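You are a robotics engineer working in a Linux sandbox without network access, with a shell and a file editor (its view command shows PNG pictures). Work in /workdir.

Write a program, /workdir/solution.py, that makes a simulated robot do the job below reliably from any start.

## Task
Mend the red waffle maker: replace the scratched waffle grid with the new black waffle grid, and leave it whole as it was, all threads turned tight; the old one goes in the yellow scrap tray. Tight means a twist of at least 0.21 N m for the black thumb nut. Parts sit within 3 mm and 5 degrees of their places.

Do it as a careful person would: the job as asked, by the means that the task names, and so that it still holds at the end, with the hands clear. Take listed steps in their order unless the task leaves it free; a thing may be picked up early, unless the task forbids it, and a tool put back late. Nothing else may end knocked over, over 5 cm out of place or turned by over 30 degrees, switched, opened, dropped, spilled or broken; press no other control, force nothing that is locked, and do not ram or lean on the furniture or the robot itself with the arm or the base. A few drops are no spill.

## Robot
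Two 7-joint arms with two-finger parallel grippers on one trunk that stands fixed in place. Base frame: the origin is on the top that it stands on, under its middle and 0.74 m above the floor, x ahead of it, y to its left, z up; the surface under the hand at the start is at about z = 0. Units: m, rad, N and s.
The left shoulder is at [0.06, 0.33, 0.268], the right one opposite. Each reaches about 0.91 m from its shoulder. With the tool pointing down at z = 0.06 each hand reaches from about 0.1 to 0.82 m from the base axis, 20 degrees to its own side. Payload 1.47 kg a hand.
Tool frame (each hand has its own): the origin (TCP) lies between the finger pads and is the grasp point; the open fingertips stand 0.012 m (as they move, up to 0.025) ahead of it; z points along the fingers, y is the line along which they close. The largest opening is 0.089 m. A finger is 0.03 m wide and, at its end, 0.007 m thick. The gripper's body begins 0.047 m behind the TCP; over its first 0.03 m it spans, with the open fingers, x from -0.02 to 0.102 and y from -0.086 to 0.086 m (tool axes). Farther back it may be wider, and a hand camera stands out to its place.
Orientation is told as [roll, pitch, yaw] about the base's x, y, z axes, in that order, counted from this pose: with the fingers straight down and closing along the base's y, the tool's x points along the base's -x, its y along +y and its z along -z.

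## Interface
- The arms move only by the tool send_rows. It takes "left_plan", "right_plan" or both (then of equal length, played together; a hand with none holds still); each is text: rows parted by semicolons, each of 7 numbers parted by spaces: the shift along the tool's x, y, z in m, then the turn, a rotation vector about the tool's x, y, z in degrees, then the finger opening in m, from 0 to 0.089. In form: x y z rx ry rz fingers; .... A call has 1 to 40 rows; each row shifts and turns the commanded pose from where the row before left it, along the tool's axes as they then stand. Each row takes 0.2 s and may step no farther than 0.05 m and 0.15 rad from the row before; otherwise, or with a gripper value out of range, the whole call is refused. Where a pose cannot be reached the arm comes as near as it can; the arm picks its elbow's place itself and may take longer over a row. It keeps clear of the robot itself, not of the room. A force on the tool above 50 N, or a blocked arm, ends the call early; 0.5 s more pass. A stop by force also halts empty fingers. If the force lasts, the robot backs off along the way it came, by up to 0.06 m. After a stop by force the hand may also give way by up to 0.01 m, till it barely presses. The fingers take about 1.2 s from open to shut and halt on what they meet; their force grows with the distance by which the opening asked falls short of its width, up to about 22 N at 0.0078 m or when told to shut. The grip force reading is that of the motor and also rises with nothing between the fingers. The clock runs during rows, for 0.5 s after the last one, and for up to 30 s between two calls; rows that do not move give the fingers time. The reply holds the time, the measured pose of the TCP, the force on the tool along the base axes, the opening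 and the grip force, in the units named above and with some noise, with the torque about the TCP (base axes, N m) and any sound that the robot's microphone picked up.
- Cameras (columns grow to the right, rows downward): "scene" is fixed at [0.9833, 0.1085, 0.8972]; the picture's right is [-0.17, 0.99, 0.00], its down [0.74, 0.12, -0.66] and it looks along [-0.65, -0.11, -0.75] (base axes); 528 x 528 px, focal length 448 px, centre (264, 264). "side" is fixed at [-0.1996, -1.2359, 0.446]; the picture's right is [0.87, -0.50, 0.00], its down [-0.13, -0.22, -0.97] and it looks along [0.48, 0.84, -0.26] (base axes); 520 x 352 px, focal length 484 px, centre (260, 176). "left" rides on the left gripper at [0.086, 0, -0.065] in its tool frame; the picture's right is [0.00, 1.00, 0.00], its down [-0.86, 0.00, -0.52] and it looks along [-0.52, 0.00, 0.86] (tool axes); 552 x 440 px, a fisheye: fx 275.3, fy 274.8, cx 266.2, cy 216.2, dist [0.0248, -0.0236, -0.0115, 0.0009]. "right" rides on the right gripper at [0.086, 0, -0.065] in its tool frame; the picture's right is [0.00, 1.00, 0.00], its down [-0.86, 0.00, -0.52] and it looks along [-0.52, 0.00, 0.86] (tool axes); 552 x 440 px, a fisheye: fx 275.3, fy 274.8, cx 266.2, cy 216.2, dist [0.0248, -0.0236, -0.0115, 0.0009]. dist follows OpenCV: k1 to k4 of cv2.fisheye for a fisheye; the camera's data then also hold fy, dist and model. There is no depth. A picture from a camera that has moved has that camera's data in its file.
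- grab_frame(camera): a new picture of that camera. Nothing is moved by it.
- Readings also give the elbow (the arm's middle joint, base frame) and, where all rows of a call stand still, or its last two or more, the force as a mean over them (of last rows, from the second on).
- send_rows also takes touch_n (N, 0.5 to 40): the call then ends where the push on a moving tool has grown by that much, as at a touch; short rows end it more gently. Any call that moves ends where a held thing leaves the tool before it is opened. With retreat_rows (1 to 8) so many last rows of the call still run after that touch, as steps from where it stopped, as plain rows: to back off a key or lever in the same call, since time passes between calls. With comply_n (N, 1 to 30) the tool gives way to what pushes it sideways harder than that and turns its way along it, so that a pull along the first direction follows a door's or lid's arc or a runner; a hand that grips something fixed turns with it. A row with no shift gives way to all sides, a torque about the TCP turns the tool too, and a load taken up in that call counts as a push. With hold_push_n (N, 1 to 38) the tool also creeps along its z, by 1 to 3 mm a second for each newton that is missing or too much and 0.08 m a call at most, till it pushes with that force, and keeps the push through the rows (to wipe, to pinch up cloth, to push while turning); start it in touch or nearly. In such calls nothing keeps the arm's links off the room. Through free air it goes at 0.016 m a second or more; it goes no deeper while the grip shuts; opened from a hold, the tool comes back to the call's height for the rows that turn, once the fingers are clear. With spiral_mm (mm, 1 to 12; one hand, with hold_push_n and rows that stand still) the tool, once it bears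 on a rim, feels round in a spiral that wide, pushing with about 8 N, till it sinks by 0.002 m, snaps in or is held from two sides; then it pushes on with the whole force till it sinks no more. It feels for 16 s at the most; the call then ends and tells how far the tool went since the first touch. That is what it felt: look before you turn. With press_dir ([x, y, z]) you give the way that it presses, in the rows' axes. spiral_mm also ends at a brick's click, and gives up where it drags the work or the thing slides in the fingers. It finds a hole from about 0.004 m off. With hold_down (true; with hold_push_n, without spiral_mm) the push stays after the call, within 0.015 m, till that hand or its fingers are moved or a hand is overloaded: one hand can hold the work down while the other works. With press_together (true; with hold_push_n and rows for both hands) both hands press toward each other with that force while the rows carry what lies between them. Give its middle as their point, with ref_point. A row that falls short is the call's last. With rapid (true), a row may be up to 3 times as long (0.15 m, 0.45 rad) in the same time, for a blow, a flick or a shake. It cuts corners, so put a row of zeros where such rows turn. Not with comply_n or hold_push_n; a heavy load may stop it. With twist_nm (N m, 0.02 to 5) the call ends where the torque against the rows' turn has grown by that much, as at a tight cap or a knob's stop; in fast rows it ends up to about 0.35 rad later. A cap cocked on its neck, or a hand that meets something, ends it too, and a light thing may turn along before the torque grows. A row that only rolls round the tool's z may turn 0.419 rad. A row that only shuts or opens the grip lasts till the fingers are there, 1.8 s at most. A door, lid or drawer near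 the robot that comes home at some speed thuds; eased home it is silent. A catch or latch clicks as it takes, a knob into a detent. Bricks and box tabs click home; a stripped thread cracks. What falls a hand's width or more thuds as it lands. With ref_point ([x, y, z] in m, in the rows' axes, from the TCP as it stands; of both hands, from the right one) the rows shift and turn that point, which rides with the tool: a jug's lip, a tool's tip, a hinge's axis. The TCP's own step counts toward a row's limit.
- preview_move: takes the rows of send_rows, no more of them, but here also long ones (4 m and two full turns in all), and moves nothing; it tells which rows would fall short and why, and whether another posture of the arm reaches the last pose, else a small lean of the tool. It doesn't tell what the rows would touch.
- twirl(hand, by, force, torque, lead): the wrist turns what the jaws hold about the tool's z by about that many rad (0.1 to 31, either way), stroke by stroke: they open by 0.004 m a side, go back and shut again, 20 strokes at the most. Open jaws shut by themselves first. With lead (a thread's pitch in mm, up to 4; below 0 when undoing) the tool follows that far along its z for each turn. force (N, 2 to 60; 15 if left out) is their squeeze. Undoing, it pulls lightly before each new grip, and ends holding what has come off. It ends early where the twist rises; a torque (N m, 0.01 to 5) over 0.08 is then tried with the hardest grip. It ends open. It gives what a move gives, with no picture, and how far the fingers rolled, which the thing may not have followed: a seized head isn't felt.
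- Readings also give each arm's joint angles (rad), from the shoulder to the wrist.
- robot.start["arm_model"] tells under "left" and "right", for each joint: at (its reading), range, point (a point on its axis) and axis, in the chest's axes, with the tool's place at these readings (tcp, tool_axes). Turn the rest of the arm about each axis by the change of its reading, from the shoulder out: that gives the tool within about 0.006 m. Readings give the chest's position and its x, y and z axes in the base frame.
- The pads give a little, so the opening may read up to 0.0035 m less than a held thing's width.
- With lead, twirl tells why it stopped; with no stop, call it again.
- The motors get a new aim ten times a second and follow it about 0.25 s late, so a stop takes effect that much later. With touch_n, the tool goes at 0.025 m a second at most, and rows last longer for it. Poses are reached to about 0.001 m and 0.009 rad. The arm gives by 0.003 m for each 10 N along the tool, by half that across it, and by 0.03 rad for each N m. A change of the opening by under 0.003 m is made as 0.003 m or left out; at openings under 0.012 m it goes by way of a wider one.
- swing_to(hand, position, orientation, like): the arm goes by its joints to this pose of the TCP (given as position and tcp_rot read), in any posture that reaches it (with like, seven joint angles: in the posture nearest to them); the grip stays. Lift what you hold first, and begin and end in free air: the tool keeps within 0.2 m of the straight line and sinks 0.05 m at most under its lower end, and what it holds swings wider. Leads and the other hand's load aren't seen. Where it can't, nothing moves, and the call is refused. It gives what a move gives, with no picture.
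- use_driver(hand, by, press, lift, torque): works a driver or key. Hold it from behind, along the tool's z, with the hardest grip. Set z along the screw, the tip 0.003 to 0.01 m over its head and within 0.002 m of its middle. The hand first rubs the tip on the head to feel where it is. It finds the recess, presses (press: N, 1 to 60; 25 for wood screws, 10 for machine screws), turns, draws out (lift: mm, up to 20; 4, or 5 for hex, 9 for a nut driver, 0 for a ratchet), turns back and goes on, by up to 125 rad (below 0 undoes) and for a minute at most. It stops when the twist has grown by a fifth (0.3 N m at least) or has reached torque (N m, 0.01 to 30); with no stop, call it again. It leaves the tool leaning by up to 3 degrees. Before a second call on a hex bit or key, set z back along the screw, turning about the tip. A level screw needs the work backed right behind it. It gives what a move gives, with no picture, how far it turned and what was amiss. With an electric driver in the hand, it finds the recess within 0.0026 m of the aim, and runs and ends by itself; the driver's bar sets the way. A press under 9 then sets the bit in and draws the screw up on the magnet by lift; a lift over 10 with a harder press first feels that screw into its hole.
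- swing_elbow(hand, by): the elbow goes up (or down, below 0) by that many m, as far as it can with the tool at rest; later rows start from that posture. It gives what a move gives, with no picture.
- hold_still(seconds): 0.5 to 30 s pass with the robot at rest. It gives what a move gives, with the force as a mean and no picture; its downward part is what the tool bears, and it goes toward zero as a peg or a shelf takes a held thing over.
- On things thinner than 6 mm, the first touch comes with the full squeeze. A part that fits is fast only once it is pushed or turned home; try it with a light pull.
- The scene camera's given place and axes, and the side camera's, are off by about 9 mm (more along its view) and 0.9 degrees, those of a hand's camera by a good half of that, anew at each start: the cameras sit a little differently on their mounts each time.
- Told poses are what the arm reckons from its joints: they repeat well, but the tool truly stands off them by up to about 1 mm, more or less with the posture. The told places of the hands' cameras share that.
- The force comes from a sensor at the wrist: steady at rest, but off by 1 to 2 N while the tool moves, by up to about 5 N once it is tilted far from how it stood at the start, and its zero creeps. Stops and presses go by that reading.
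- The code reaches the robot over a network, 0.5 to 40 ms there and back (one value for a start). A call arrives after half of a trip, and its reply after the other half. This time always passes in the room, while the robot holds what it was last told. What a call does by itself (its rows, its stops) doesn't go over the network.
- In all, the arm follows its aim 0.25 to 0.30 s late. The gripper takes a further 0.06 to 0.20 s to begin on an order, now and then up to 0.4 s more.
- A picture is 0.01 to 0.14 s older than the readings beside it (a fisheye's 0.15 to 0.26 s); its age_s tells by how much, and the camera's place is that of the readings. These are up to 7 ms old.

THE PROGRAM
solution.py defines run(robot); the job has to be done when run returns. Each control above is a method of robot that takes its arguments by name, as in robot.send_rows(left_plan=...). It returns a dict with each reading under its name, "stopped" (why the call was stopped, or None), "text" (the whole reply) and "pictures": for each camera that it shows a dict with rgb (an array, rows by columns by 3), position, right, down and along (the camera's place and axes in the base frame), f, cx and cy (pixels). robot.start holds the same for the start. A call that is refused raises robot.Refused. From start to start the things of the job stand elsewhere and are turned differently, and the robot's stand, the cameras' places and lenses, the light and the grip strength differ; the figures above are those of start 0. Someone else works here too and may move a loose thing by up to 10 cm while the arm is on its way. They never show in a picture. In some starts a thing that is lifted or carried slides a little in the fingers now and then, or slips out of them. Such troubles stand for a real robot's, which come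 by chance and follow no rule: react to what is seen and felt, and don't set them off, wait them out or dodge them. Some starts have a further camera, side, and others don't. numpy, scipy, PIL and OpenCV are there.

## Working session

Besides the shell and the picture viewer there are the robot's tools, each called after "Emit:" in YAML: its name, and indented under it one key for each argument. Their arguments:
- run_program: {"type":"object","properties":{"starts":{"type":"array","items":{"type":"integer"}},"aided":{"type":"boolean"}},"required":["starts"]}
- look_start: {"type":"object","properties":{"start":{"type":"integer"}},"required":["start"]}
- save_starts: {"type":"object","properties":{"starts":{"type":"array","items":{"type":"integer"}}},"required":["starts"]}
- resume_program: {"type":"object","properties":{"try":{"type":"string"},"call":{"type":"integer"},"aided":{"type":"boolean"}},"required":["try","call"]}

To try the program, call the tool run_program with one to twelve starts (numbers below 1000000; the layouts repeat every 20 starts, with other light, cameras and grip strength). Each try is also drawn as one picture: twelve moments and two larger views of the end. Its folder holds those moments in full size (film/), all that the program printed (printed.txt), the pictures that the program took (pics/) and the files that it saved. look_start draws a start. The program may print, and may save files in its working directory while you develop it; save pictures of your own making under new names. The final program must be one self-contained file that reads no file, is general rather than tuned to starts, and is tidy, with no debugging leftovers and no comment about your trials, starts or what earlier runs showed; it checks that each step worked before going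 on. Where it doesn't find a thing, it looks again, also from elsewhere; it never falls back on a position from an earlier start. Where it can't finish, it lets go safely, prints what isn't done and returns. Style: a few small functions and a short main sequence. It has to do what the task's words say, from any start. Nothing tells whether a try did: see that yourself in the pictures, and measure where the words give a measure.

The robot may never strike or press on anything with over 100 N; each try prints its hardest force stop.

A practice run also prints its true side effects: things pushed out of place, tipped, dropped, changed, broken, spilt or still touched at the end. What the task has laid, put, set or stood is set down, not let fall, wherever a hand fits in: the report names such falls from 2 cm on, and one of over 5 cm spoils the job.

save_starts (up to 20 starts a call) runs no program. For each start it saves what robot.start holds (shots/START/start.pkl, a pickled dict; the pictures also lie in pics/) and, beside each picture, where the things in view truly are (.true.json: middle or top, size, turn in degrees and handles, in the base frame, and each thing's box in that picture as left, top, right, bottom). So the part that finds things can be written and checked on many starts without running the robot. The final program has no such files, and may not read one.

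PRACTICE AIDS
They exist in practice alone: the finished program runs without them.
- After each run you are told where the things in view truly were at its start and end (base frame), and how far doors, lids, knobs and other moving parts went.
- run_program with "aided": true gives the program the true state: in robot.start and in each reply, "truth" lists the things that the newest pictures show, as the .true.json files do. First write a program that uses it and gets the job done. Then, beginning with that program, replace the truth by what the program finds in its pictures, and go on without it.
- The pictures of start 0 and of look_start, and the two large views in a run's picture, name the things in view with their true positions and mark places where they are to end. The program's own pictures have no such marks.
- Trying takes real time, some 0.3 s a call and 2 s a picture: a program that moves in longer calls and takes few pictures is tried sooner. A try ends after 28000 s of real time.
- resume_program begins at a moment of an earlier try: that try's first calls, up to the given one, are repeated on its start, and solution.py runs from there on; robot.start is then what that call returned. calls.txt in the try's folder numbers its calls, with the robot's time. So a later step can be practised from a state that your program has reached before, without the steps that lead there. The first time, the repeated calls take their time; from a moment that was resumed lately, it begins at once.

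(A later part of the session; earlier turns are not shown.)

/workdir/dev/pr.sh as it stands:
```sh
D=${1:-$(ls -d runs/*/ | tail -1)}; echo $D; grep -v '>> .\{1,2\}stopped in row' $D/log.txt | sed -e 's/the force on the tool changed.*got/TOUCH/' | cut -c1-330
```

```bash
cd /workdir; grep -v "\. send_rows\|accept\|spot\|PIC" runs/013_start3/log.txt | cut -c1-170 | sed -e 's/ q \[[^]]*\]//' | awk 'NR<25 || /SETBACK|END|twirl|choose_grip ->|lower ->|search|slip|persist/' | cut -c1-150 | head -90
```

```text
   0    0.0  survey ()
   0    0.0   find_maker ()
   2    0.8       TRUE black thumb nut [0.365, 0.06, 0.085] -90.0 0
   2    0.8    find GRID (p001) (<0.3597 -0.0463 0.0655 y0.5 t0.0> 0.6488) 0.4s
   2    0.8   withdraw ()
   4    6.0   withdraw ()
   6   10.7   calibrate (right)
  11   30.7       TRUE batter drip ring [0.365, -0.05, 0.077] -90.0 0
  11   30.7       TRUE scratched waffle grid [0.365, -0.05, 0.071] -90.0 0
  15   33.6       TRUE batter drip ring [0.365, -0.05, 0.077] -90.0 0
  15   33.6       TRUE scratched waffle grid [0.365, -0.05, 0.071] -90.0 0
  19   38.0       TRUE batter drip ring [0.365, -0.05, 0.077] -90.0 0
  19   38.0       TRUE scratched waffle grid [0.365, -0.05, 0.071] -90.0 0
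  22   42.2       TRUE batter drip ring [0.365, -0.05, 0.077] -90.0 0
  22   42.2       TRUE scratched waffle grid [0.365, -0.05, 0.071] -90.0 0
  25   45.9       TRUE batter drip ring [0.365, -0.05, 0.077] -90.0 0
  25   45.9       TRUE scratched waffle grid [0.365, -0.05, 0.071] -90.0 0
  25   45.9    find GRID (p002) (<0.3674 -0.0470 0.0525 y0.4 t0.9> 0.6494) 0.2s
  25   45.9    find GRID (p003) (<0.3681 -0.0470 0.0527 y0.4 t0.5> 0.6428) 0.2s
  25   45.9    find GRID (p004) (<0.3686 -0.0517 0.0532 y0.5 t0.2> 0.6922) 0.2s
  25   45.9    find GRID (p005) (<0.3628 -0.0535 0.0534 y0.5 t0.3> 0.6819) 0.2s
  25   45.9    find GRID (p006) (<0.3603 -0.0485 0.0530 y0.5 t0.1> 0.6642) 0.2s
  25   45.9   calibrate (left)
  25   45.9    withdraw ()
  46   88.7   search (new grid)
  50   98.1   search (scrap tray)
  56  107.1   persist (g left thumb nut waffle maker <-0.0850 0.1100 0.0570 y0.0 t0.0> False)
  56  107.1     choose_grip -> (right <0.0000 0.0000 0.0415 y-90.0 t0.0> <0.2793 0.0607 0.0570 y-0.1 t0.0>)
  60  116.0       choose_grip -> (right <0.0000 0.0000 0.0415 y-90.0 t0.0> <0.2801 0.0606 0.0570 y-0.2 t0.0>)
  70  197.2        . twirl right [0.3648, 0.06, 0.1174] [-0.3 -0.6 69.6] F [-0.1, 0.0, 0.1] op 0.0421 {'by': -31, 'force': 2
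  70  197.2       choose_grip -> (right <0.0000 0.0000 0.0415 y-90.0 t0.0> <0.2801 0.0606 0.0570 y-0.2 t0.0>)
  81  281.8        . twirl right [0.3648, 0.0604, 0.1208] [-0.6  0.3 69.8] F [0.1, -0.3, -0.3] op 0.0413 {'by': -31, 'force'
  81  281.8       choose_grip -> (right <0.0000 0.0000 0.0415 y-90.0 t0.0> <0.2801 0.0606 0.0570 y-0.2 t0.0>)
  92  337.0        . twirl right [0.366, 0.0605, 0.1273] [-0.1  0.  69.8] F [0.3, -0.1, -0.4] op 0.0277 {'by': -31, 'force':
 103  352.0     lower -> 0.0016
 111  363.7   persist (g right thumb nut waffle maker <-0.0850 -0.1100 0.0570 y0.0 t0.0> False)
 111  363.7     choose_grip -> (right <0.0000 0.0000 0.0415 y-90.0 t0.0> <0.2795 -0.1594 0.0570 y-0.2 t0.0>)
 115  368.4       choose_grip -> (right <0.0000 0.0000 0.0415 y-90.0 t0.0> <0.2795 -0.1595 0.0570 y-0.2 t0.0>)
 125  449.0        . twirl right [0.3649, -0.1592, 0.1186] [-0.5 -0.2 60.5] F [0.3, 0.0, 0.1] op 0.0421 {'by': -31, 'force':
 125  449.0       choose_grip -> (right <0.0000 0.0000 0.0415 y-90.0 t0.0> <0.2795 -0.1595 0.0570 y-0.2 t0.0>)
 136  532.4        . twirl right [0.3648, -0.1593, 0.121] [-1.1  0.3 49.5] F [0.6, 0.0, 0.0] op 0.0421 {'by': -31, 'force': 
 136  532.4       choose_grip -> (right <0.0000 0.0000 0.0415 y-90.0 t0.0> <0.2795 -0.1595 0.0570 y-0.2 t0.0>)
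 147  587.1        . twirl right [0.3651, -0.16, 0.1276] [ 0.5 -0.2 49.8] F [0.5, -0.4, -0.2] op 0.0273 {'by': -31, 'force':
 158  601.4     lower -> 0.0010
 177  631.2   persist (g drip ring None <0.6009 0.3046 0.0000 y-0.2 t0.0> False)
 177  631.2       choose_grip -> (left <-0.0903 0.0000 0.0295 y90.0 t0.0> <0.6009 0.3046 0.0000 y-0.2 t0.0>)
 197  670.0     lower -> 0.0019
 201  674.3   persist (g scratched grid scrap tray <0.0000 0.0000 0.0040 y0.0 t0.0> False)
 201  674.3     choose_grip -> (right <0.0000 0.0000 0.0342 y-90.0 t0.0> <0.2943 -0.3471 0.0040 y-4.2 t0.0>)
 209  684.5       choose_grip -> (right <0.0000 0.0000 0.0342 y-90.0 t0.0> <0.2935 -0.3478 0.0040 y-4.3 t0.0>)
 231  717.7     lower -> 0.0005
 235  721.7   persist (g new grid waffle maker <0.0000 0.0000 0.0620 y0.0 t0.0> True)
 235  721.7     choose_grip -> (left <0.0000 0.0000 0.0342 y0.0 t0.0> <0.3648 -0.0498 0.0620 y-0.2 t0.0>)
 243  746.4       choose_grip -> (left <0.0000 0.0000 0.0342 y0.0 t0.0> <0.3636 -0.0492 0.0620 y-0.1 t0.0>)
 262  772.7     slip_over_studs (<0.3636 -0.0492 0.0620 y-0.1 t0.0>)
 264  776.9      lower -> 0.0178
 271  789.6   persist (g drip ring waffle maker <0.0000 0.0000 0.0680 y0.0 t0.0> True)
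 271  789.6     choose_grip -> (left <-0.0903 0.0000 0.0295 y90.0 t0.0> <0.3636 -0.0492 0.0680 y-0.1 t0.0>)
 275  792.8       choose_grip -> (left <-0.0903 0.0000 0.0295 y90.0 t0.0> <0.3640 -0.0490 0.0680 y-0.1 t0.0>)
 294  821.5     slip_over_studs (<0.3640 -0.0490 0.0680 y-0.1 t0.0>)
 296  825.8      lower -> 0.0054
 303  838.9  persist (g left thumb nut <0.0000 0.1100 0.0710 y0.0 t0.0>)
 303  838.9     choose_grip -> (left <0.0000 0.0000 0.0415 y90.0 t0.0> <0.3641 0.0610 0.0790 y-0.1 t0.0>)
 307  843.6       choose_grip -> (left <0.0000 0.0000 0.0415 y90.0 t0.0> <0.3642 0.0609 0.0790 y-0.1 t0.0>)
 327  869.4     slip_over_studs (<0.3642 0.0609 0.0790 y-0.1 t0.0>)
 329  872.3      lower -> 0.0009
 339  884.9     choose_grip -> (left <0.0000 0.0000 0.0415 y90.0 t0.0> <0.3640 0.0605 0.0801 y-0.1 t0.0>)
 349  961.7      . twirl left [0.3644, 0.0606, 0.1172] [ -0.2   0.8 -20.3] F [-0.7, 0.7, 0.7] op 0.0417 {'by': 31, 'force': 
 349  961.7     choose_grip -> (left <0.0000 0.0000 0.0415 y90.0 t0.0> <0.3640 0.0607 0.0799 y-0.1 t0.0>)
 360 1042.6      . twirl left [0.3642, 0.0606, 0.1148] [ -0.3   0.9 -10.5] F [-0.7, 1.0, 0.9] op 0.0421 {'by': 31, 'force': 
 360 1042.6     choose_grip -> (left <0.0000 0.0000 0.0415 y90.0 t0.0> <0.3639 0.0605 0.0761 y-0.1 t0.0>)
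 371 1085.5      . twirl left [0.3643, 0.0607, 0.1134] [  0.3   0.6 159. ] F [-1.0, 0.8, 0.9] op 0.0413 {'by': 31, 'force': 
 378 1094.9  persist (g right thumb nut <0.0000 -0.1100 0.0710 y0.0 t0.0>)
 378 1094.9     choose_grip -> (left <0.0000 0.0000 0.0415 y90.0 t0.0> <0.3638 -0.1591 0.0790 y-0.1 t0.0>)
 381 1100.4       choose_grip -> (left <0.0000 0.0000 0.0415 y90.0 t0.0> <0.3637 -0.1591 0.0790 y-0.1 t0.0>)
 401 1126.3     slip_over_studs (<0.3637 -0.1591 0.0790 y-0.1 t0.0>)
 403 1129.3      lower -> 0.0014
 413 1141.9     choose_grip -> (right <0.0000 0.0000 0.0415 y-90.0 t0.0> <0.3641 -0.1592 0.0801 y-0.1 t0.0>)
 426 1230.5      . twirl right [0.3648, -0.1598, 0.1169] [ 0.6  0.  49.9] F [0.3, -0.2, 0.3] op 0.0413 {'by': 31, 'force': 2
 426 1230.5     choose_grip -> (right <0.0000 0.0000 0.0415 y-90.0 t0.0> <0.3645 -0.1599 0.0797 y-0.1 t0.0>)
 437 1323.4      . twirl right [0.3647, -0.1595, 0.1135] [  0.3   0.5 162.8] F [0.4, -0.4, 0.6] op 0.0425 {'by': 31, 'force'
 446 1337.7  END real 1507 s
```

```bash
cd /workdir && ls -l --time-style=full-iso runs/013_start3/ | awk '{print $7,$9}' | sort | sed -n '2,3p;$p'; ls -l --time-style=full-iso solution.py | awk '{print $7}'; ls runs/013_start3/*.pkl | wc -l; awk '$1>=235 && $1<=303' runs/013_start3/log.txt | grep -v "accept\| spot\|PIC" | sed -e 's/ q \[[^]]*\]//' -e 's/send_rows//' -e 's/the force on the tool changed.*/TOUCH/' | cut -c1-190
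```

```text
00:00:00.000000000 calls.txt
00:00:00.000000000 film.png
07:22:03.860581899 film
06:56:06.768516224
95
 235  721.7          TRUE scratched waffle grid [0.293, -0.347, 0.013] -94.0 0
 235  721.7        find GRID (p049) (<0.2926 -0.3477 0.0040 y-4.5 t0.5> 0.8084) 0.1s
 235  721.7      close_look -> True
 235  721.7     release -> True
 235  721.7  move (new grid waffle maker <0.0000 0.0000 0.0620 y0.0 t0.0> True)
 235  721.7   persist (g new grid waffle maker <0.0000 0.0000 0.0620 y0.0 t0.0> True)
 235  721.7    move_once (new grid waffle maker <0.0000 0.0000 0.0620 y0.0 t0.0> True)
 235  721.7     choose_grip (new grid <0.3648 -0.0498 0.0620 y-0.2 t0.0>)
 235  721.7     choose_grip -> (left <0.0000 0.0000 0.0342 y0.0 t0.0> <0.3648 -0.0498 0.0620 y-0.2 t0.0>)
 235  721.7     withdraw ()
 236  723.0        .  right [0.2929, -0.3474, 0.1701] [ -0.3   0.4 -94.7] F [0.4, -0.3, -0.1] op 0.0273  
 237  724.2        .  right [0.3655, -0.3468, 0.1697] [ -0.4   0.1 -94.6] F [-0.1, -0.1, 0.0] op 0.0889  
 238  726.4        .  right [0.3655, -0.5796, 0.2405] [  -0.1   -0.1 -110. ] F [0.6, -0.3, -0.1] op 0.0885  
 238  726.4     inspect (waffle maker)
 239  734.5        .  left [0.3653, 0.5804, 0.2402] [ 0.4 -0.2 19.7] F [-0.7, 0.6, 0.4] op 0.0885  
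 240  743.0        .  left [0.364, 0.0661, 0.2141] [-0.1 -0.4 85.6] F [-0.5, 0.5, 0.7] op 0.0885  
 241  745.6        .  left [0.3639, -0.0494, 0.2083] [ 0.4 -0.1 19.9] F [-0.7, 0.9, 0.9] op 0.0889  
 242  746.4        .  left [0.3638, -0.0493, 0.2084] [ 0.3 -0.1 19.9] F [-0.8, 1.0, 0.8] op 0.0885  
 243  746.4       find MAKER (p050) (<0.3636 -0.0492 0.0000 y-0.1 t0.0> 0.8056) 0.1s
 243  746.4     pick_up (new grid <0.3636 -0.0492 0.0620 y-0.1 t0.0>)
 243  746.4      reach_for (new grid <0.3636 -0.0492 0.0620 y-0.1 t0.0>)
 243  746.4       choose_grip (new grid <0.3636 -0.0492 0.0620 y-0.1 t0.0>)
 243  746.4       choose_grip -> (left <0.0000 0.0000 0.0342 y0.0 t0.0> <0.3636 -0.0492 0.0620 y-0.1 t0.0>)
 244  748.4         .  left [0.3639, -0.0499, 0.2081] [ 0.4 -0.1 19.9] F [-0.9, 0.8, 0.8] op 0.0265  
 245  751.1         .  left [0.3634, 0.2924, 0.1683] [ 0.1 -0.2 19.9] F [-0.8, 0.5, 1.0] op 0.0265  
 246  752.9         .  left [0.3846, 0.292, 0.1693] [-0.3  0.8 50.4] F [-0.9, 0.5, 1.1] op 0.0265  
 247  754.0         .  left [0.3847, 0.2922, 0.0942] [-0.3  0.8 50.4] F [-0.8, 0.8, 1.2] op 0.0265  
 247  754.0       close_look (new grid)
 248  754.8          .  left [0.3847, 0.2922, 0.0942] [-0.3  0.8 50.4] F [-0.9, 0.7, 1.1] op 0.0265  
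 249  754.8           TRUE black waffle grid [0.385, 0.291, 0.009] -40.0 0
 249  754.8         find GRID (p051) (<0.3838 0.2917 0.0004 y50.3 t0.3> 0.8018) 0.1s
 249  754.8       close_look -> True
 250  755.9         .  left [0.3834, 0.2912, 0.0688] [-0.1  0.2 50.2] F [-1.0, 0.6, 0.8] op 0.0265  
 251  758.8         .  left [0.3832, 0.2919, 0.0345] [-0.1  0.2 50.3] F [-1.0, 0.8, 1.0] op 0.0265 {'touch_n': 3} 
 251  758.8      reach_for -> <0.3636 -0.0492 0.0620 y-0.1 t0.0>
 252  760.6        .  left [0.3831, 0.2918, 0.0346] [-0.1  0.2 50.3] F [-0.6, 0.1, 1.1] op 0.0215  
 253  762.9        .  left [0.3837, 0.2916, 0.0648] [-0.1  0.2 50.3] F [-0.9, 0.6, -3.3] op 0.0215  
 253  762.9      check_load ()
 254  763.7         .  left [0.3837, 0.2917, 0.0647] [-0.1  0.2 50.3] F [-0.9, 0.7, -3.3] op 0.0215  
 255  763.7          TRUE black waffle grid [0.384, 0.292, 0.039] -40.0 0
 255  763.7       find GRID (p052) (<0.3837 0.2922 0.0308 y50.3 t0.2> 0.7109) 0.1s
 255  763.7     pick_up -> <0.3636 -0.0492 0.0620 y-0.1 t0.0>
 255  763.7     carry (<0.3636 -0.0492 0.0620 y-0.1 t0.0>)
 256  765.4        .  left [0.3828, 0.2924, 0.1439] [-0.1  0.2 50.3] F [-0.8, 0.8, -3.4] op 0.0215  
 257  767.5        .  left [0.3631, 0.2916, 0.1438] [-0.2  0.4  0. ] F [-1.0, 0.6, -3.4] op 0.0215  
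 258  771.1        .  left [0.3622, -0.05, 0.1437] [ 0.3  0.4 -0.4] F [-1.0, 0.8, -3.1] op 0.0215  
 258  771.1      check_load ()
 259  771.9         .  left [0.3622, -0.0497, 0.1438] [ 0.3  0.4 -0.4] F [-1.0, 0.6, -3.1] op 0.0215  
 260  771.9          TRUE black waffle grid [0.363, -0.05, 0.118] -90.0 0
 260  771.9       find GRID (p053) (<0.3623 -0.0494 0.1098 y-0.2 t0.5> 0.6802) 0.1s
 260  771.9     look_past_load ()
 261  772.7        .  left [0.3622, -0.0497, 0.1438] [ 0.3  0.4 -0.4] F [-1.1, 0.7, -3.1] op 0.0215  
 262  772.7         TRUE black waffle grid [0.363, -0.05, 0.118] -90.0 0
 262  772.7     look_past_load -> p054
 262  772.7     slip_over_studs (<0.3636 -0.0492 0.0620 y-0.1 t0.0>)
 262  772.7      lower (<0.3636 -0.0492 0.0620 y-0.1 t0.0>)
 263  773.8         .  left [0.363, -0.0496, 0.1435] [-0.2  0.4 -0.3] F [-0.8, 0.7, -3.0] op 0.0215  
 264  776.9         .  left [0.3624, -0.0492, 0.1138] [-0.7  0.4 -0.3] F [-1.2, 1.1, -3.6] op 0.0218 {'touch_n': 5} >> ["stopped in row 13 (left hand): TOUCH
 264  776.9      lower -> 0.0178
 265  784.4        .  left [0.3649, -0.0492, 0.0963] [0.  0.6 0.1] F [-1.3, 0.8, -0.7] op 0.0215 {'hold_push_n': 7, 'spiral_mm': 3} >> ['the left tool went since the first touch: [0.0013, -0
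 265  784.4      check_load ()
 266  785.1         .  left [0.3649, -0.0494, 0.0963] [0.  0.6 0.1] F [-0.8, 0.6, -3.0] op 0.0215  
 267  785.1          TRUE black waffle grid [0.365, -0.05, 0.071] -90.0 0
 267  785.1       find GRID (p055) (<0.3652 -0.0494 0.0626 y-0.1 t0.4> 0.6468) 0.1s
 267  785.1     release ()
 268  787.1        .  left [0.3649, -0.0494, 0.0962] [0.  0.6 0.1] F [-1.1, 0.6, 0.6] op 0.0273  
 269  788.8        .  left [0.3657, -0.0494, 0.156] [0.  0.6 0.1] F [-0.9, 0.8, 0.6] op 0.0273  
 269  788.8      close_look (new grid)
 270  789.6         .  left [0.3657, -0.0494, 0.1559] [0.  0.6 0.1] F [-1.0, 0.8, 0.5] op 0.0273  
 271  789.6          TRUE black waffle grid [0.366, -0.05, 0.071] -90.0 0
 271  789.6        find GRID (p056) (<0.3649 -0.0491 0.0619 y-0.1 t0.3> 0.7382) 0.1s
 271  789.6      close_look -> True
 271  789.6     release -> True
 271  789.6  move (drip ring waffle maker <0.0000 0.0000 0.0680 y0.0 t0.0> True)
 271  789.6   persist (g drip ring waffle maker <0.0000 0.0000 0.0680 y0.0 t0.0> True)
 271  789.6    move_once (drip ring waffle maker <0.0000 0.0000 0.0680 y0.0 t0.0> True)
 271  789.6     choose_grip (drip ring <0.3636 -0.0492 0.0680 y-0.1 t0.0>)
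 271  789.6     choose_grip -> (left <-0.0903 0.0000 0.0295 y90.0 t0.0> <0.3636 -0.0492 0.0680 y-0.1 t0.0>)
 271  789.6     inspect (waffle maker)
 272  790.7        .  left [0.365, -0.05, 0.1697] [0.  0.6 0.1] F [-0.5, 0.7, 0.6] op 0.0273  
 273  792.1        .  left [0.364, -0.0493, 0.2106] [ 0.2 -0.1 20.2] F [-0.9, 0.9, 0.9] op 0.0885  
 274  792.8        .  left [0.3639, -0.0493, 0.2105] [ 0.2 -0.1 20.1] F [-0.9, 0.8, 0.9] op 0.0885  
 275  792.8         TRUE black waffle grid [0.366, -0.05, 0.071] -90.0 0
 275  792.8       find MAKER (p057) (<0.3640 -0.0490 0.0000 y-0.1 t0.0> 0.8046) 0.1s
 275  792.8     pick_up (drip ring <0.3640 -0.0490 0.0680 y-0.1 t0.0>)
 275  792.8      reach_for (drip ring <0.3640 -0.0490 0.0680 y-0.1 t0.0>)
 275  792.8       choose_grip (drip ring <0.3640 -0.0490 0.0680 y-0.1 t0.0>)
 275  792.8       choose_grip -> (left <-0.0903 0.0000 0.0295 y90.0 t0.0> <0.3640 -0.0490 0.0680 y-0.1 t0.0>)
 276  795.1         .  left [0.3639, -0.0494, 0.2103] [ 0.2 -0.1 20.1] F [-0.8, 0.8, 0.9] op 0.0144  
 277  797.8         .  left [0.3641, 0.3042, 0.1688] [ 0.2 -0.1 20.1] F [-1.2, 0.8, 0.8] op 0.0144  
 278  800.6         .  left [0.5117, 0.3042, 0.1697] [ 0.4  0.1 90.7] F [-0.7, 0.7, 0.9] op 0.0144  
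 279  801.7         .  left [0.5113, 0.3037, 0.0899] [ 0.1  0.2 90.6] F [-1.0, 0.5, 0.8] op 0.0144  
 279  801.7       close_look (drip ring)
 280  802.5          .  left [0.5112, 0.3037, 0.0898] [ 0.1  0.2 90.5] F [-0.9, 0.5, 1.0] op 0.0144  
 281  802.5           TRUE batter drip ring [0.603, 0.305, 0.009] -89.0 0
 281  802.5         find RING (p058) (<0.6017 0.3055 0.0006 y0.7 t0.2> 0.7999) 0.1s
 281  802.5       close_look -> True
 282  803.6         .  left [0.512, 0.3043, 0.0649] [ 0.1  0.2 90.5] F [-1.0, 0.8, 0.6] op 0.0144  
 283  806.5         .  left [0.512, 0.3046, 0.0304] [ 0.1  0.2 90.6] F [-0.9, 0.8, 0.7] op 0.0144 {'touch_n': 3} 
 283  806.5      reach_for -> <0.3640 -0.0490 0.0680 y-0.1 t0.0>
 284  808.5        .  left [0.512, 0.3046, 0.0303] [ 0.1  0.2 90.5] F [-0.6, 0.4, 0.8] op 0.0051  
 285  810.8        .  left [0.5115, 0.3049, 0.0603] [ 0.1  0.1 90.5] F [-0.7, 0.5, -1.0] op 0.0051  
 285  810.8      check_load ()
 286  811.6         .  left [0.5115, 0.3048, 0.0602] [ 0.1  0.2 90.5] F [-0.8, 0.6, -1.0] op 0.0051  
 287  811.6          TRUE batter drip ring [0.602, 0.305, 0.037] -89.0 1
 287  811.6       find RING (p059) (<0.6009 0.3057 0.0292 y0.6 t1.4> 0.7922) 0.1s
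 287  811.6     pick_up -> <0.3640 -0.0490 0.0680 y-0.1 t0.0>
 287  811.6     carry (<0.3640 -0.0490 0.0680 y-0.1 t0.0>)
 288  813.3        .  left [0.5113, 0.3037, 0.1387] [ 0.2  0.1 90.5] F [-0.9, 1.0, -1.1] op 0.0051  
 289  816.0        .  left [0.2737, 0.3041, 0.138] [-1.3 -0.4 89.8] F [-0.7, 0.4, -0.9] op 0.0051  
 290  819.8        .  left [0.2749, -0.0503, 0.1373] [-1.5 -0.1 89.9] F [-1.1, 0.8, -0.9] op 0.0051  
 290  819.8      check_load ()
 291  820.5         .  left [0.2745, -0.0503, 0.1377] [-1.5 -0.1 89.9] F [-1.0, 0.9, -1.0] op 0.0051  
 292  820.5          TRUE black waffle grid [0.366, -0.05, 0.071] -90.0 0
 292  820.5          TRUE batter drip ring [0.365, -0.051, 0.116] -90.0 0
 292  820.5       find RING (p060) (<0.3654 -0.0499 0.1078 y-0.1 t0.4> 0.7760) 0.1s
 292  820.5     look_past_load ()
 293  821.5        .  left [0.2746, -0.0502, 0.1376] [-1.5 -0.2 89.9] F [-1.0, 0.9, -0.9] op 0.0051  
 294  821.5         TRUE black waffle grid [0.366, -0.05, 0.071] -90.0 0
 294  821.5         TRUE batter drip ring [0.365, -0.051, 0.116] -90.0 0
 294  821.5     look_past_load -> p061
 294  821.5     slip_over_studs (<0.3640 -0.0490 0.0680 y-0.1 t0.0>)
 294  821.5      lower (<0.3640 -0.0490 0.0680 y-0.1 t0.0>)
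 295  822.5         .  left [0.2735, -0.0494, 0.1382] [-1.2 -0.7 89.9] F [-0.8, 0.9, -1.0] op 0.0051  
 296  825.8         .  left [0.2735, -0.0491, 0.1037] [-1.5 -0.5 89.9] F [-1.0, 0.8, 0.8] op 0.0051 {'touch_n': 4} >> ["stopped in row 14 (left hand): TOUCH
 296  825.8      lower -> 0.0054
 297  834.0        .  left [0.2728, -0.047, 0.0974] [-2.7  1.1 89.7] F [1.3, 0.5, -0.7] op 0.0051 {'hold_push_n': 6, 'spiral_mm': 3} >> ['the left tool went since the first touch: [-0.0006, 
 297  834.0      check_load ()
 298  834.7         .  left [0.2729, -0.0473, 0.0976] [-2.7  1.1 89.7] F [0.7, 1.0, -1.0] op 0.0051  
 299  834.7          TRUE black waffle grid [0.365, -0.05, 0.071] -90.0 0
 299  834.7          TRUE batter drip ring [0.364, -0.049, 0.079] -90.0 2
 299  834.7       find RING (p062) (<0.3632 -0.0488 0.0724 y-0.3 t1.6> 0.6617) 0.1s
 299  834.7     release ()
 300  836.4        .  left [0.2728, -0.0474, 0.0976] [-2.7  1.1 89.7] F [-1.1, 0.6, 0.8] op 0.014  
 301  838.2        .  left [0.2734, -0.0471, 0.1577] [-2.7  1.2 89.7] F [-0.6, 0.5, 0.5] op 0.014  
 301  838.2      close_look (drip ring)
 302  838.9         .  left [0.2733, -0.0472, 0.1575] [-2.7  1.1 89.7] F [-0.7, 0.6, 0.6] op 0.014  
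 303  838.9          TRUE black waffle grid [0.365, -0.05, 0.071] -90.0 0
 303  838.9          TRUE batter drip ring [0.364, -0.05, 0.077] -90.0 0
 303  838.9        find RING (p063) (<0.3637 -0.0482 0.0684 y-0.6 t0.5> 0.6191) 0.1s
 303  838.9      close_look -> True
 303  838.9     release -> True
 303  838.9  persist (g left thumb nut <0.0000 0.1100 0.0710 y0.0 t0.0>)
 303  838.9   screw_on_once (left thumb nut <0.0000 0.1100 0.0710 y0.0 t0.0>)
 303  838.9    move_once (left thumb nut waffle maker <0.0000 0.1100 0.0790 y0.0 t0.0> True)
 303  838.9     choose_grip (left thumb nut <0.3641 0.0610 0.0790 y-0.1 t0.0>)
 303  838.9     choose_grip -> (left <0.0000 0.0000 0.0415 y90.0 t0.0> <0.3641 0.0610 0.0790 y-0.1 t0.0>)
 303  838.9     inspect (waffle maker)
```

```bash
cd /workdir && cat dev/mk.sh && wc -l dev/see.py dev/act.py dev/dbg.py && cat dev/see.py
```

```text
cd /workdir; cat dev/see.py dev/act.py > dev/main.py; cat dev/main.py dev/dbg.py $1 > solution.py; python -c "import solution"
  257 dev/see.py
  542 dev/act.py
   64 dev/dbg.py
  863 total
"""Mend the waffle maker: nuts and drip ring off, old grid into the scrap tray, new grid in, ring and nuts back on.

Parts are found by fitting the edges of their shapes to the hand cameras' pictures. A part's pose is that of the
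middle of its underside, with the ears along y. A hand's pose is that of its TCP, with z pointing back from the fingers.
"""
from dataclasses import dataclass

import cv2
import numpy as np
from numpy.linalg import inv, norm
from scipy.optimize import least_squares
from scipy.spatial.transform import Rotation


class Setback(Exception):
    """A step did not work; another attempt may."""


# ---------------------------------------------------------------- poses

def pose(xyz=(0, 0, 0), yaw=0.0, rotvec=None):
    """A 4 x 4 pose from a place and a yaw in degrees, or a rotation vector."""
    T = np.eye(4)
    T[:3, :3] = Rotation.from_rotvec([0, 0, np.radians(yaw)] if rotvec is None else rotvec).as_matrix()
    T[:3, 3] = xyz
    return T


def nudged(T, six):
    return T @ pose(six[:3], rotvec=six[3:])


def six_of(T):
    return np.r_[T[:3, 3], Rotation.from_matrix(T[:3, :3]).as_rotvec()]


def moved_to(T, xyz):
    return pose(xyz - T[:3, 3]) @ T


def raised(T, height):
    return pose((0, 0, height)) @ T


def apart(T, U):
    return norm(T[:3, 3] - U[:3, 3])


def wrapped(angle, period=360):
    return (angle + period / 2) % period - period / 2


def placed(T, points):
    return np.asarray(points) @ T[:3, :3].T + T[:3, 3]


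def yaw_of(T):
    return np.degrees(np.arctan2(T[1, 0] - T[0, 1], T[0, 0] + T[1, 1]))


def tilt_of(T):
    return np.degrees(np.arccos(np.clip(T[2, 2], -1, 1)))


# ---------------------------------------------------------------- shapes of the parts

def disc(radius, x=0.0, y=0.0):
    a = np.linspace(0, 2 * np.pi, int(np.clip(radius * 2000, 16, 120)), endpoint=False)
    return np.c_[x + radius * np.cos(a), y + radius * np.sin(a)]


def box(half_x, half_y, x=0.0, y=0.0):
    corners = np.array([(1, 1), (-1, 1), (-1, -1), (1, -1), (1, 1)]) * (half_x, half_y) + (x, y)
    return np.vstack([np.linspace(a, b, int(np.ceil(norm(b - a) / 0.004)), endpoint=False)
                      for a, b in zip(corners, corners[1:])])


class Shape:
    """A part as layers (outline, height), later ones over earlier ones, and the edges that these give."""

    def __init__(self, layers, colours, is_round):
        self.colours, self.is_round = colours, is_round
        self.relief = np.zeros((801, 801), np.float32)
        for outline, top in layers:
            cv2.fillPoly(self.relief, [np.int32(outline / 0.0005 + 400.5)], top)
        starts = np.vstack([outline for outline, _ in layers])
        ends = np.vstack([np.roll(outline, -1, 0) for outline, _ in layers])
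        middle, along = (starts + ends) / 2, (ends - starts) / norm(ends - starts, axis=1)[:, None]
        low, high = np.sort([self.height(middle + side * along[:, ::-1] * (1, -1)) for side in (-0.001, 0.001)], 0)
        edges = np.c_[middle, high, along, 0 * high][high > low]
        self.points, self.along = edges[:, :3], edges[:, 3:]
        circular = abs((edges[:, :2] * edges[:, 3:5]).sum(1)) < 1e-6
        outline = edges[circular | (not is_round)]
        self.outline = np.hsplit(outline[::max(1, len(outline) // 70)], 2)

    def height(self, points):
        cell = np.clip(np.int32(points[..., :2] / 0.0005 + 400.5), 0, 800)
        return self.relief[cell[..., 1], cell[..., 0]]

    def seen_from(self, eye):
        """The edges that the part itself does not hide."""
        rays = eye - self.points
        rays = self.points + np.arange(0.002, 0.04, 0.002)[:, None, None] * rays / norm(rays, axis=1)[:, None]
        free = (self.height(rays) < rays[..., 2]).all(0)
        return self.points[free], self.along[free]


def ears(top):
    return [(box(0.012, 0.024, 0, 0.098), top), (box(0.012, 0.024, 0, -0.098), top), (disc(0.0048, 0, 0.11), 0), (disc(0.0048, 0, -0.11), 0)]


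GREY, RED, YELLOW = (0.33, 0.34, 0.33), (1, -1, 0), (0.5, 0, -0.5)
PEGS = [(box(0.0053, 0.0053, 0.019 * i, 0.019 * j), 0.018)
        for i in np.arange(-2.5, 3) for j in np.arange(-2.5, 3) if 1 < np.hypot(i, j) < 3]
GRID = Shape(ears(0.006) + [(disc(0.078), 0.006), (disc(0.070), 0.018), (disc(0.066), 0.006), (disc(0.011), 0.018)] + PEGS,
             (GREY,), True)
RING = Shape(ears(0.003) + [(disc(0.092), 0.017), (disc(0.0885), 0.003), (disc(0.0715), 0)], (GREY, (1, 0, -1)), True)
NUT = Shape([(disc(0.014), 0.028), (disc(0.004), 0.01)], (GREY,), True)
MAKER = Shape([(box(0.1004, 0.1272, -0.0017), 0.057)], (RED,), False)
TRAY = Shape([(box(0.1, 0.14), 0.03)], (YELLOW,), False)


# ---------------------------------------------------------------- pictures

class Shot:
    """A hand camera's picture, with the camera's pose and a mask of what the gripper leaves in view."""

    def __init__(self, picture, mount, hand, opening):
        self.picture, self.maps = picture, {}
        self.told = np.eye(4)
        self.told[:3] = np.transpose([picture[key] for key in ("right", "down", "along", "position")])
        self.camera = self.told @ mount
        rows, columns = picture["rgb"].shape[:2]
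        self.clear = cv2.circle(np.zeros((rows, columns), np.uint8), (columns // 2, rows // 2), int(0.53 * columns), 1, -1)
        inner, tip = opening / 2 - 0.002, 1.5 * opening ** 2 - 0.027
        finger = (inner, tip), (inner + 0.011, tip), (inner + 0.018, 0.03), (inner, 0.03)
        linkage = (inner, 0.025), (inner + 0.02, 0.025), (inner + 0.05, 0.04), (inner + 0.05, 0.05), (0, 0.05)
        for side in (-1, 1):
            for corners in (finger, linkage):
                self.hide(placed(hand, [(x, side * y, z) for x in (-0.017, 0.017) for y, z in corners]))
        self.clear[int(self.project(placed(hand, (0.02, 0, 0.038))).imag):] = 0

    def hide(self, points):
        cv2.fillConvexPoly(self.clear, cv2.convexHull(np.int32(self.project(points)[:, None].view(float))), 0)

    def project(self, points, camera=None):
        """Pixels of points in the base frame, as column + 1j * row."""
        camera = self.camera if camera is None else camera
        x, y, z = np.moveaxis((points - camera[:3, 3]) @ camera[:3, :3], -1, 0)
        radius, lens = np.hypot(x, y) + 1e-9, self.picture
        angle = np.minimum(np.arctan2(radius, z), 1.4)
        scale = angle * np.polyval([*lens["dist"][::-1], 1], angle ** 2) / radius
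        return lens["cx"] + lens["f"] * x * scale + 1j * (lens["cy"] + lens["fy"] * y * scale)

    def edge_map(self, colours, spread=0):
        """Squared contrast, its direction as a doubled angle; with a spread, capped at 1 and blurred."""
        if (colours, spread) not in self.maps:
            rgb = cv2.GaussianBlur(np.float32(self.picture["rgb"]), (0, 0), 0.8)
            down, right = np.gradient(rgb @ np.float32(colours).T, axis=(0, 1))
            edges = ((right + 1j * down) ** 2).sum(2) / (cv2.GaussianBlur(rgb.mean(2), (0, 0), 6) + 20) ** 2
            if spread:
                edges *= self.clear / (abs(edges) + 0.025 ** 2)
            edges = np.float32(np.dstack([edges.real, edges.imag]))
            self.maps[colours, spread] = cv2.GaussianBlur(edges, (0, 0), spread) if spread else edges
        return self.maps[colours, spread]

    def edges(self, points, along):
        """Where the model's edges lie in the picture, and their unit normals there."""
        pixels = self.project(points)
        normals = 1j * (self.project(points + 0.001 * along) - pixels)
        return pixels, normals / (abs(normals) + 1e-9)

    def response(self, pixels, normals, colours, spread=0):
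        found, turned = sample(self.edge_map(colours, spread), pixels), normals ** 2
        return found[..., 0] * turned.real + found[..., 1] * turned.imag

    def visible(self, shape, T):
        points, along = shape.seen_from(placed(inv(T), self.camera[:3, 3]))
        pixels, normals = self.edges(placed(T, points), along @ T[:3, :3].T)
        shown = sample(self.clear, pixels[None])[0] > 0
        return points[shown], pixels[shown], normals[shown]

    def match(self, shape, T, width):
        """For each visible edge point: the pixel of the picture's edge next to it, the normal and a weight."""
        points, pixels, normals = self.visible(shape, T)
        steps = np.linspace(-2.5, 2.5, 41) * width
        strength = self.response(pixels[:, None] + normals[:, None] * steps, normals[:, None], shape.colours)
        strength = np.maximum(strength, 0) * np.exp(-0.5 * (steps / width) ** 2)
        peak = strength.max(1, initial=0)
        near = strength ** 2 * (abs(steps - steps[strength.argmax(1)][:, None]) < 2) + 1e-20
        return points, pixels + normals * (near @ steps) / near.sum(1), normals, peak / (peak + 0.025 ** 2)


def sample(image, pixels):
    if not pixels.size:
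        return np.zeros(pixels.shape + image.shape[2:])
    return cv2.remap(image, np.float32(pixels.real), np.float32(pixels.imag), cv2.INTER_LINEAR)


FLAT, LEVEL, FREE = [0, 1, 5], [0, 1, 2, 5], [0, 1, 2, 3, 4, 5]


def fit(shots, shape, T, free=FLAT):
    """Draw the shape's edges onto the pictures' edges. Gives the pose and a score from 0 to 1."""
    basis = np.diag([0.001] * 3 + [0.01] * 3)[free]
    for width in (5, 4, 3, 3, 2, 2, 2, 1.5, 1.5, 1.5, 1.5, 1.5):
        rows, misses = [0.5 * np.eye(len(free))], [np.zeros(len(free))]
        for shot in shots:
            points, found, normals, weights = shot.match(shape, T, width)
            miss, *moved = [((found - shot.project(placed(nudged(T, six), points))) / normals).real
                            for six in (np.zeros(6), *basis)]
            weights = np.sqrt(weights / (1 + (2 * miss / width) ** 2))
            rows.append(((miss - moved) * weights).T)
            misses.append(miss * weights)
        T = nudged(T, np.linalg.lstsq(np.vstack(rows), np.hstack(misses), rcond=None)[0] @ basis)
    agree = np.hstack([shot.response(pixels[None], normals, shape.colours, 0.5)[0]
                       for shot in shots for _, pixels, normals in [shot.visible(shape, T)]])
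    return T, agree.sum() / max(len(agree), 0.3 * len(shape.points) * len(shots))


def scan(shot, shape, T, reach, step):
    """The best few places, with their scores, for the shape's outline on a level lattice round T."""
    line = np.arange(-int(reach / step), int(reach / step) + 1) * step
    shifts = np.dstack(np.meshgrid(line, line, [0.0]))
    points, along = placed(T, shape.outline[0]), shape.outline[1] @ T[:3, :3].T
    scores = np.float32([shot.response(*shot.edges(points + row[:, None], along), shape.colours, 1.5).mean(1)
                         for row in shifts])
    peaks = scores == cv2.dilate(scores, np.ones((5, 5)))
    return [(scores[peaks][i], pose(shifts[peaks][i]) @ T) for i in np.argsort(-scores[peaks])[:3]]


def best_turn(shot, shape, T, turns):
    """T, turned about its own axis by whichever of these angles suits the picture best."""
    poses = [T @ pose(yaw=turn) for turn in turns]
    points = np.array([placed(U, shape.points) for U in poses])
    along = np.array([shape.along @ U[:3, :3].T for U in poses])
    return poses[shot.response(*shot.edges(points, along), shape.colours, 1.5).sum(1).argmax()]


def find(shots, shape, guesses, reach, turns=(0,), free=FLAT, tries=4):
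    """Search round the guessed poses and fit the likeliest finds. Gives the best pose and its score."""
    shot = shots[-1]
    step = 0.015 * abs(shot.camera[2, 3] - guesses[0][2, 3] - shape.points[:, 2].max())
    starts = guesses if shape.is_round else [T @ pose(yaw=turn) for T in guesses for turn in turns]
    finds = sorted((hit for T in starts for hit in scan(shot, shape, T, reach, step)), key=lambda hit: -hit[0])
    poses = [best_turn(shot, shape, T, turns) if shape.is_round else T for _, T in finds[:tries]]
    return max((fit(shots, shape, T, free) for T in poses), key=lambda result: result[1])


def solve_mount(sights, T):
    """The camera's error and the maker's pose that explain all sights: (shot, points, pixels, normals, weights)."""
    def misses(x):
        mount, maker = nudged(np.eye(4), x[:6]), T @ pose((x[6], x[7], 0), np.degrees(x[8]))
        return np.hstack([((pixels - shot.project(placed(maker, points), shot.told @ mount)) / normals).real * weights
                          for shot, points, pixels, normals, weights in sights] + [x[:6] * 100])
    x = least_squares(misses, np.zeros(9), loss="soft_l1", f_scale=0.5, x_scale=0.001).x
    return nudged(np.eye(4), x[:6]), T @ pose((x[6], x[7], 0), np.degrees(x[8]))
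```

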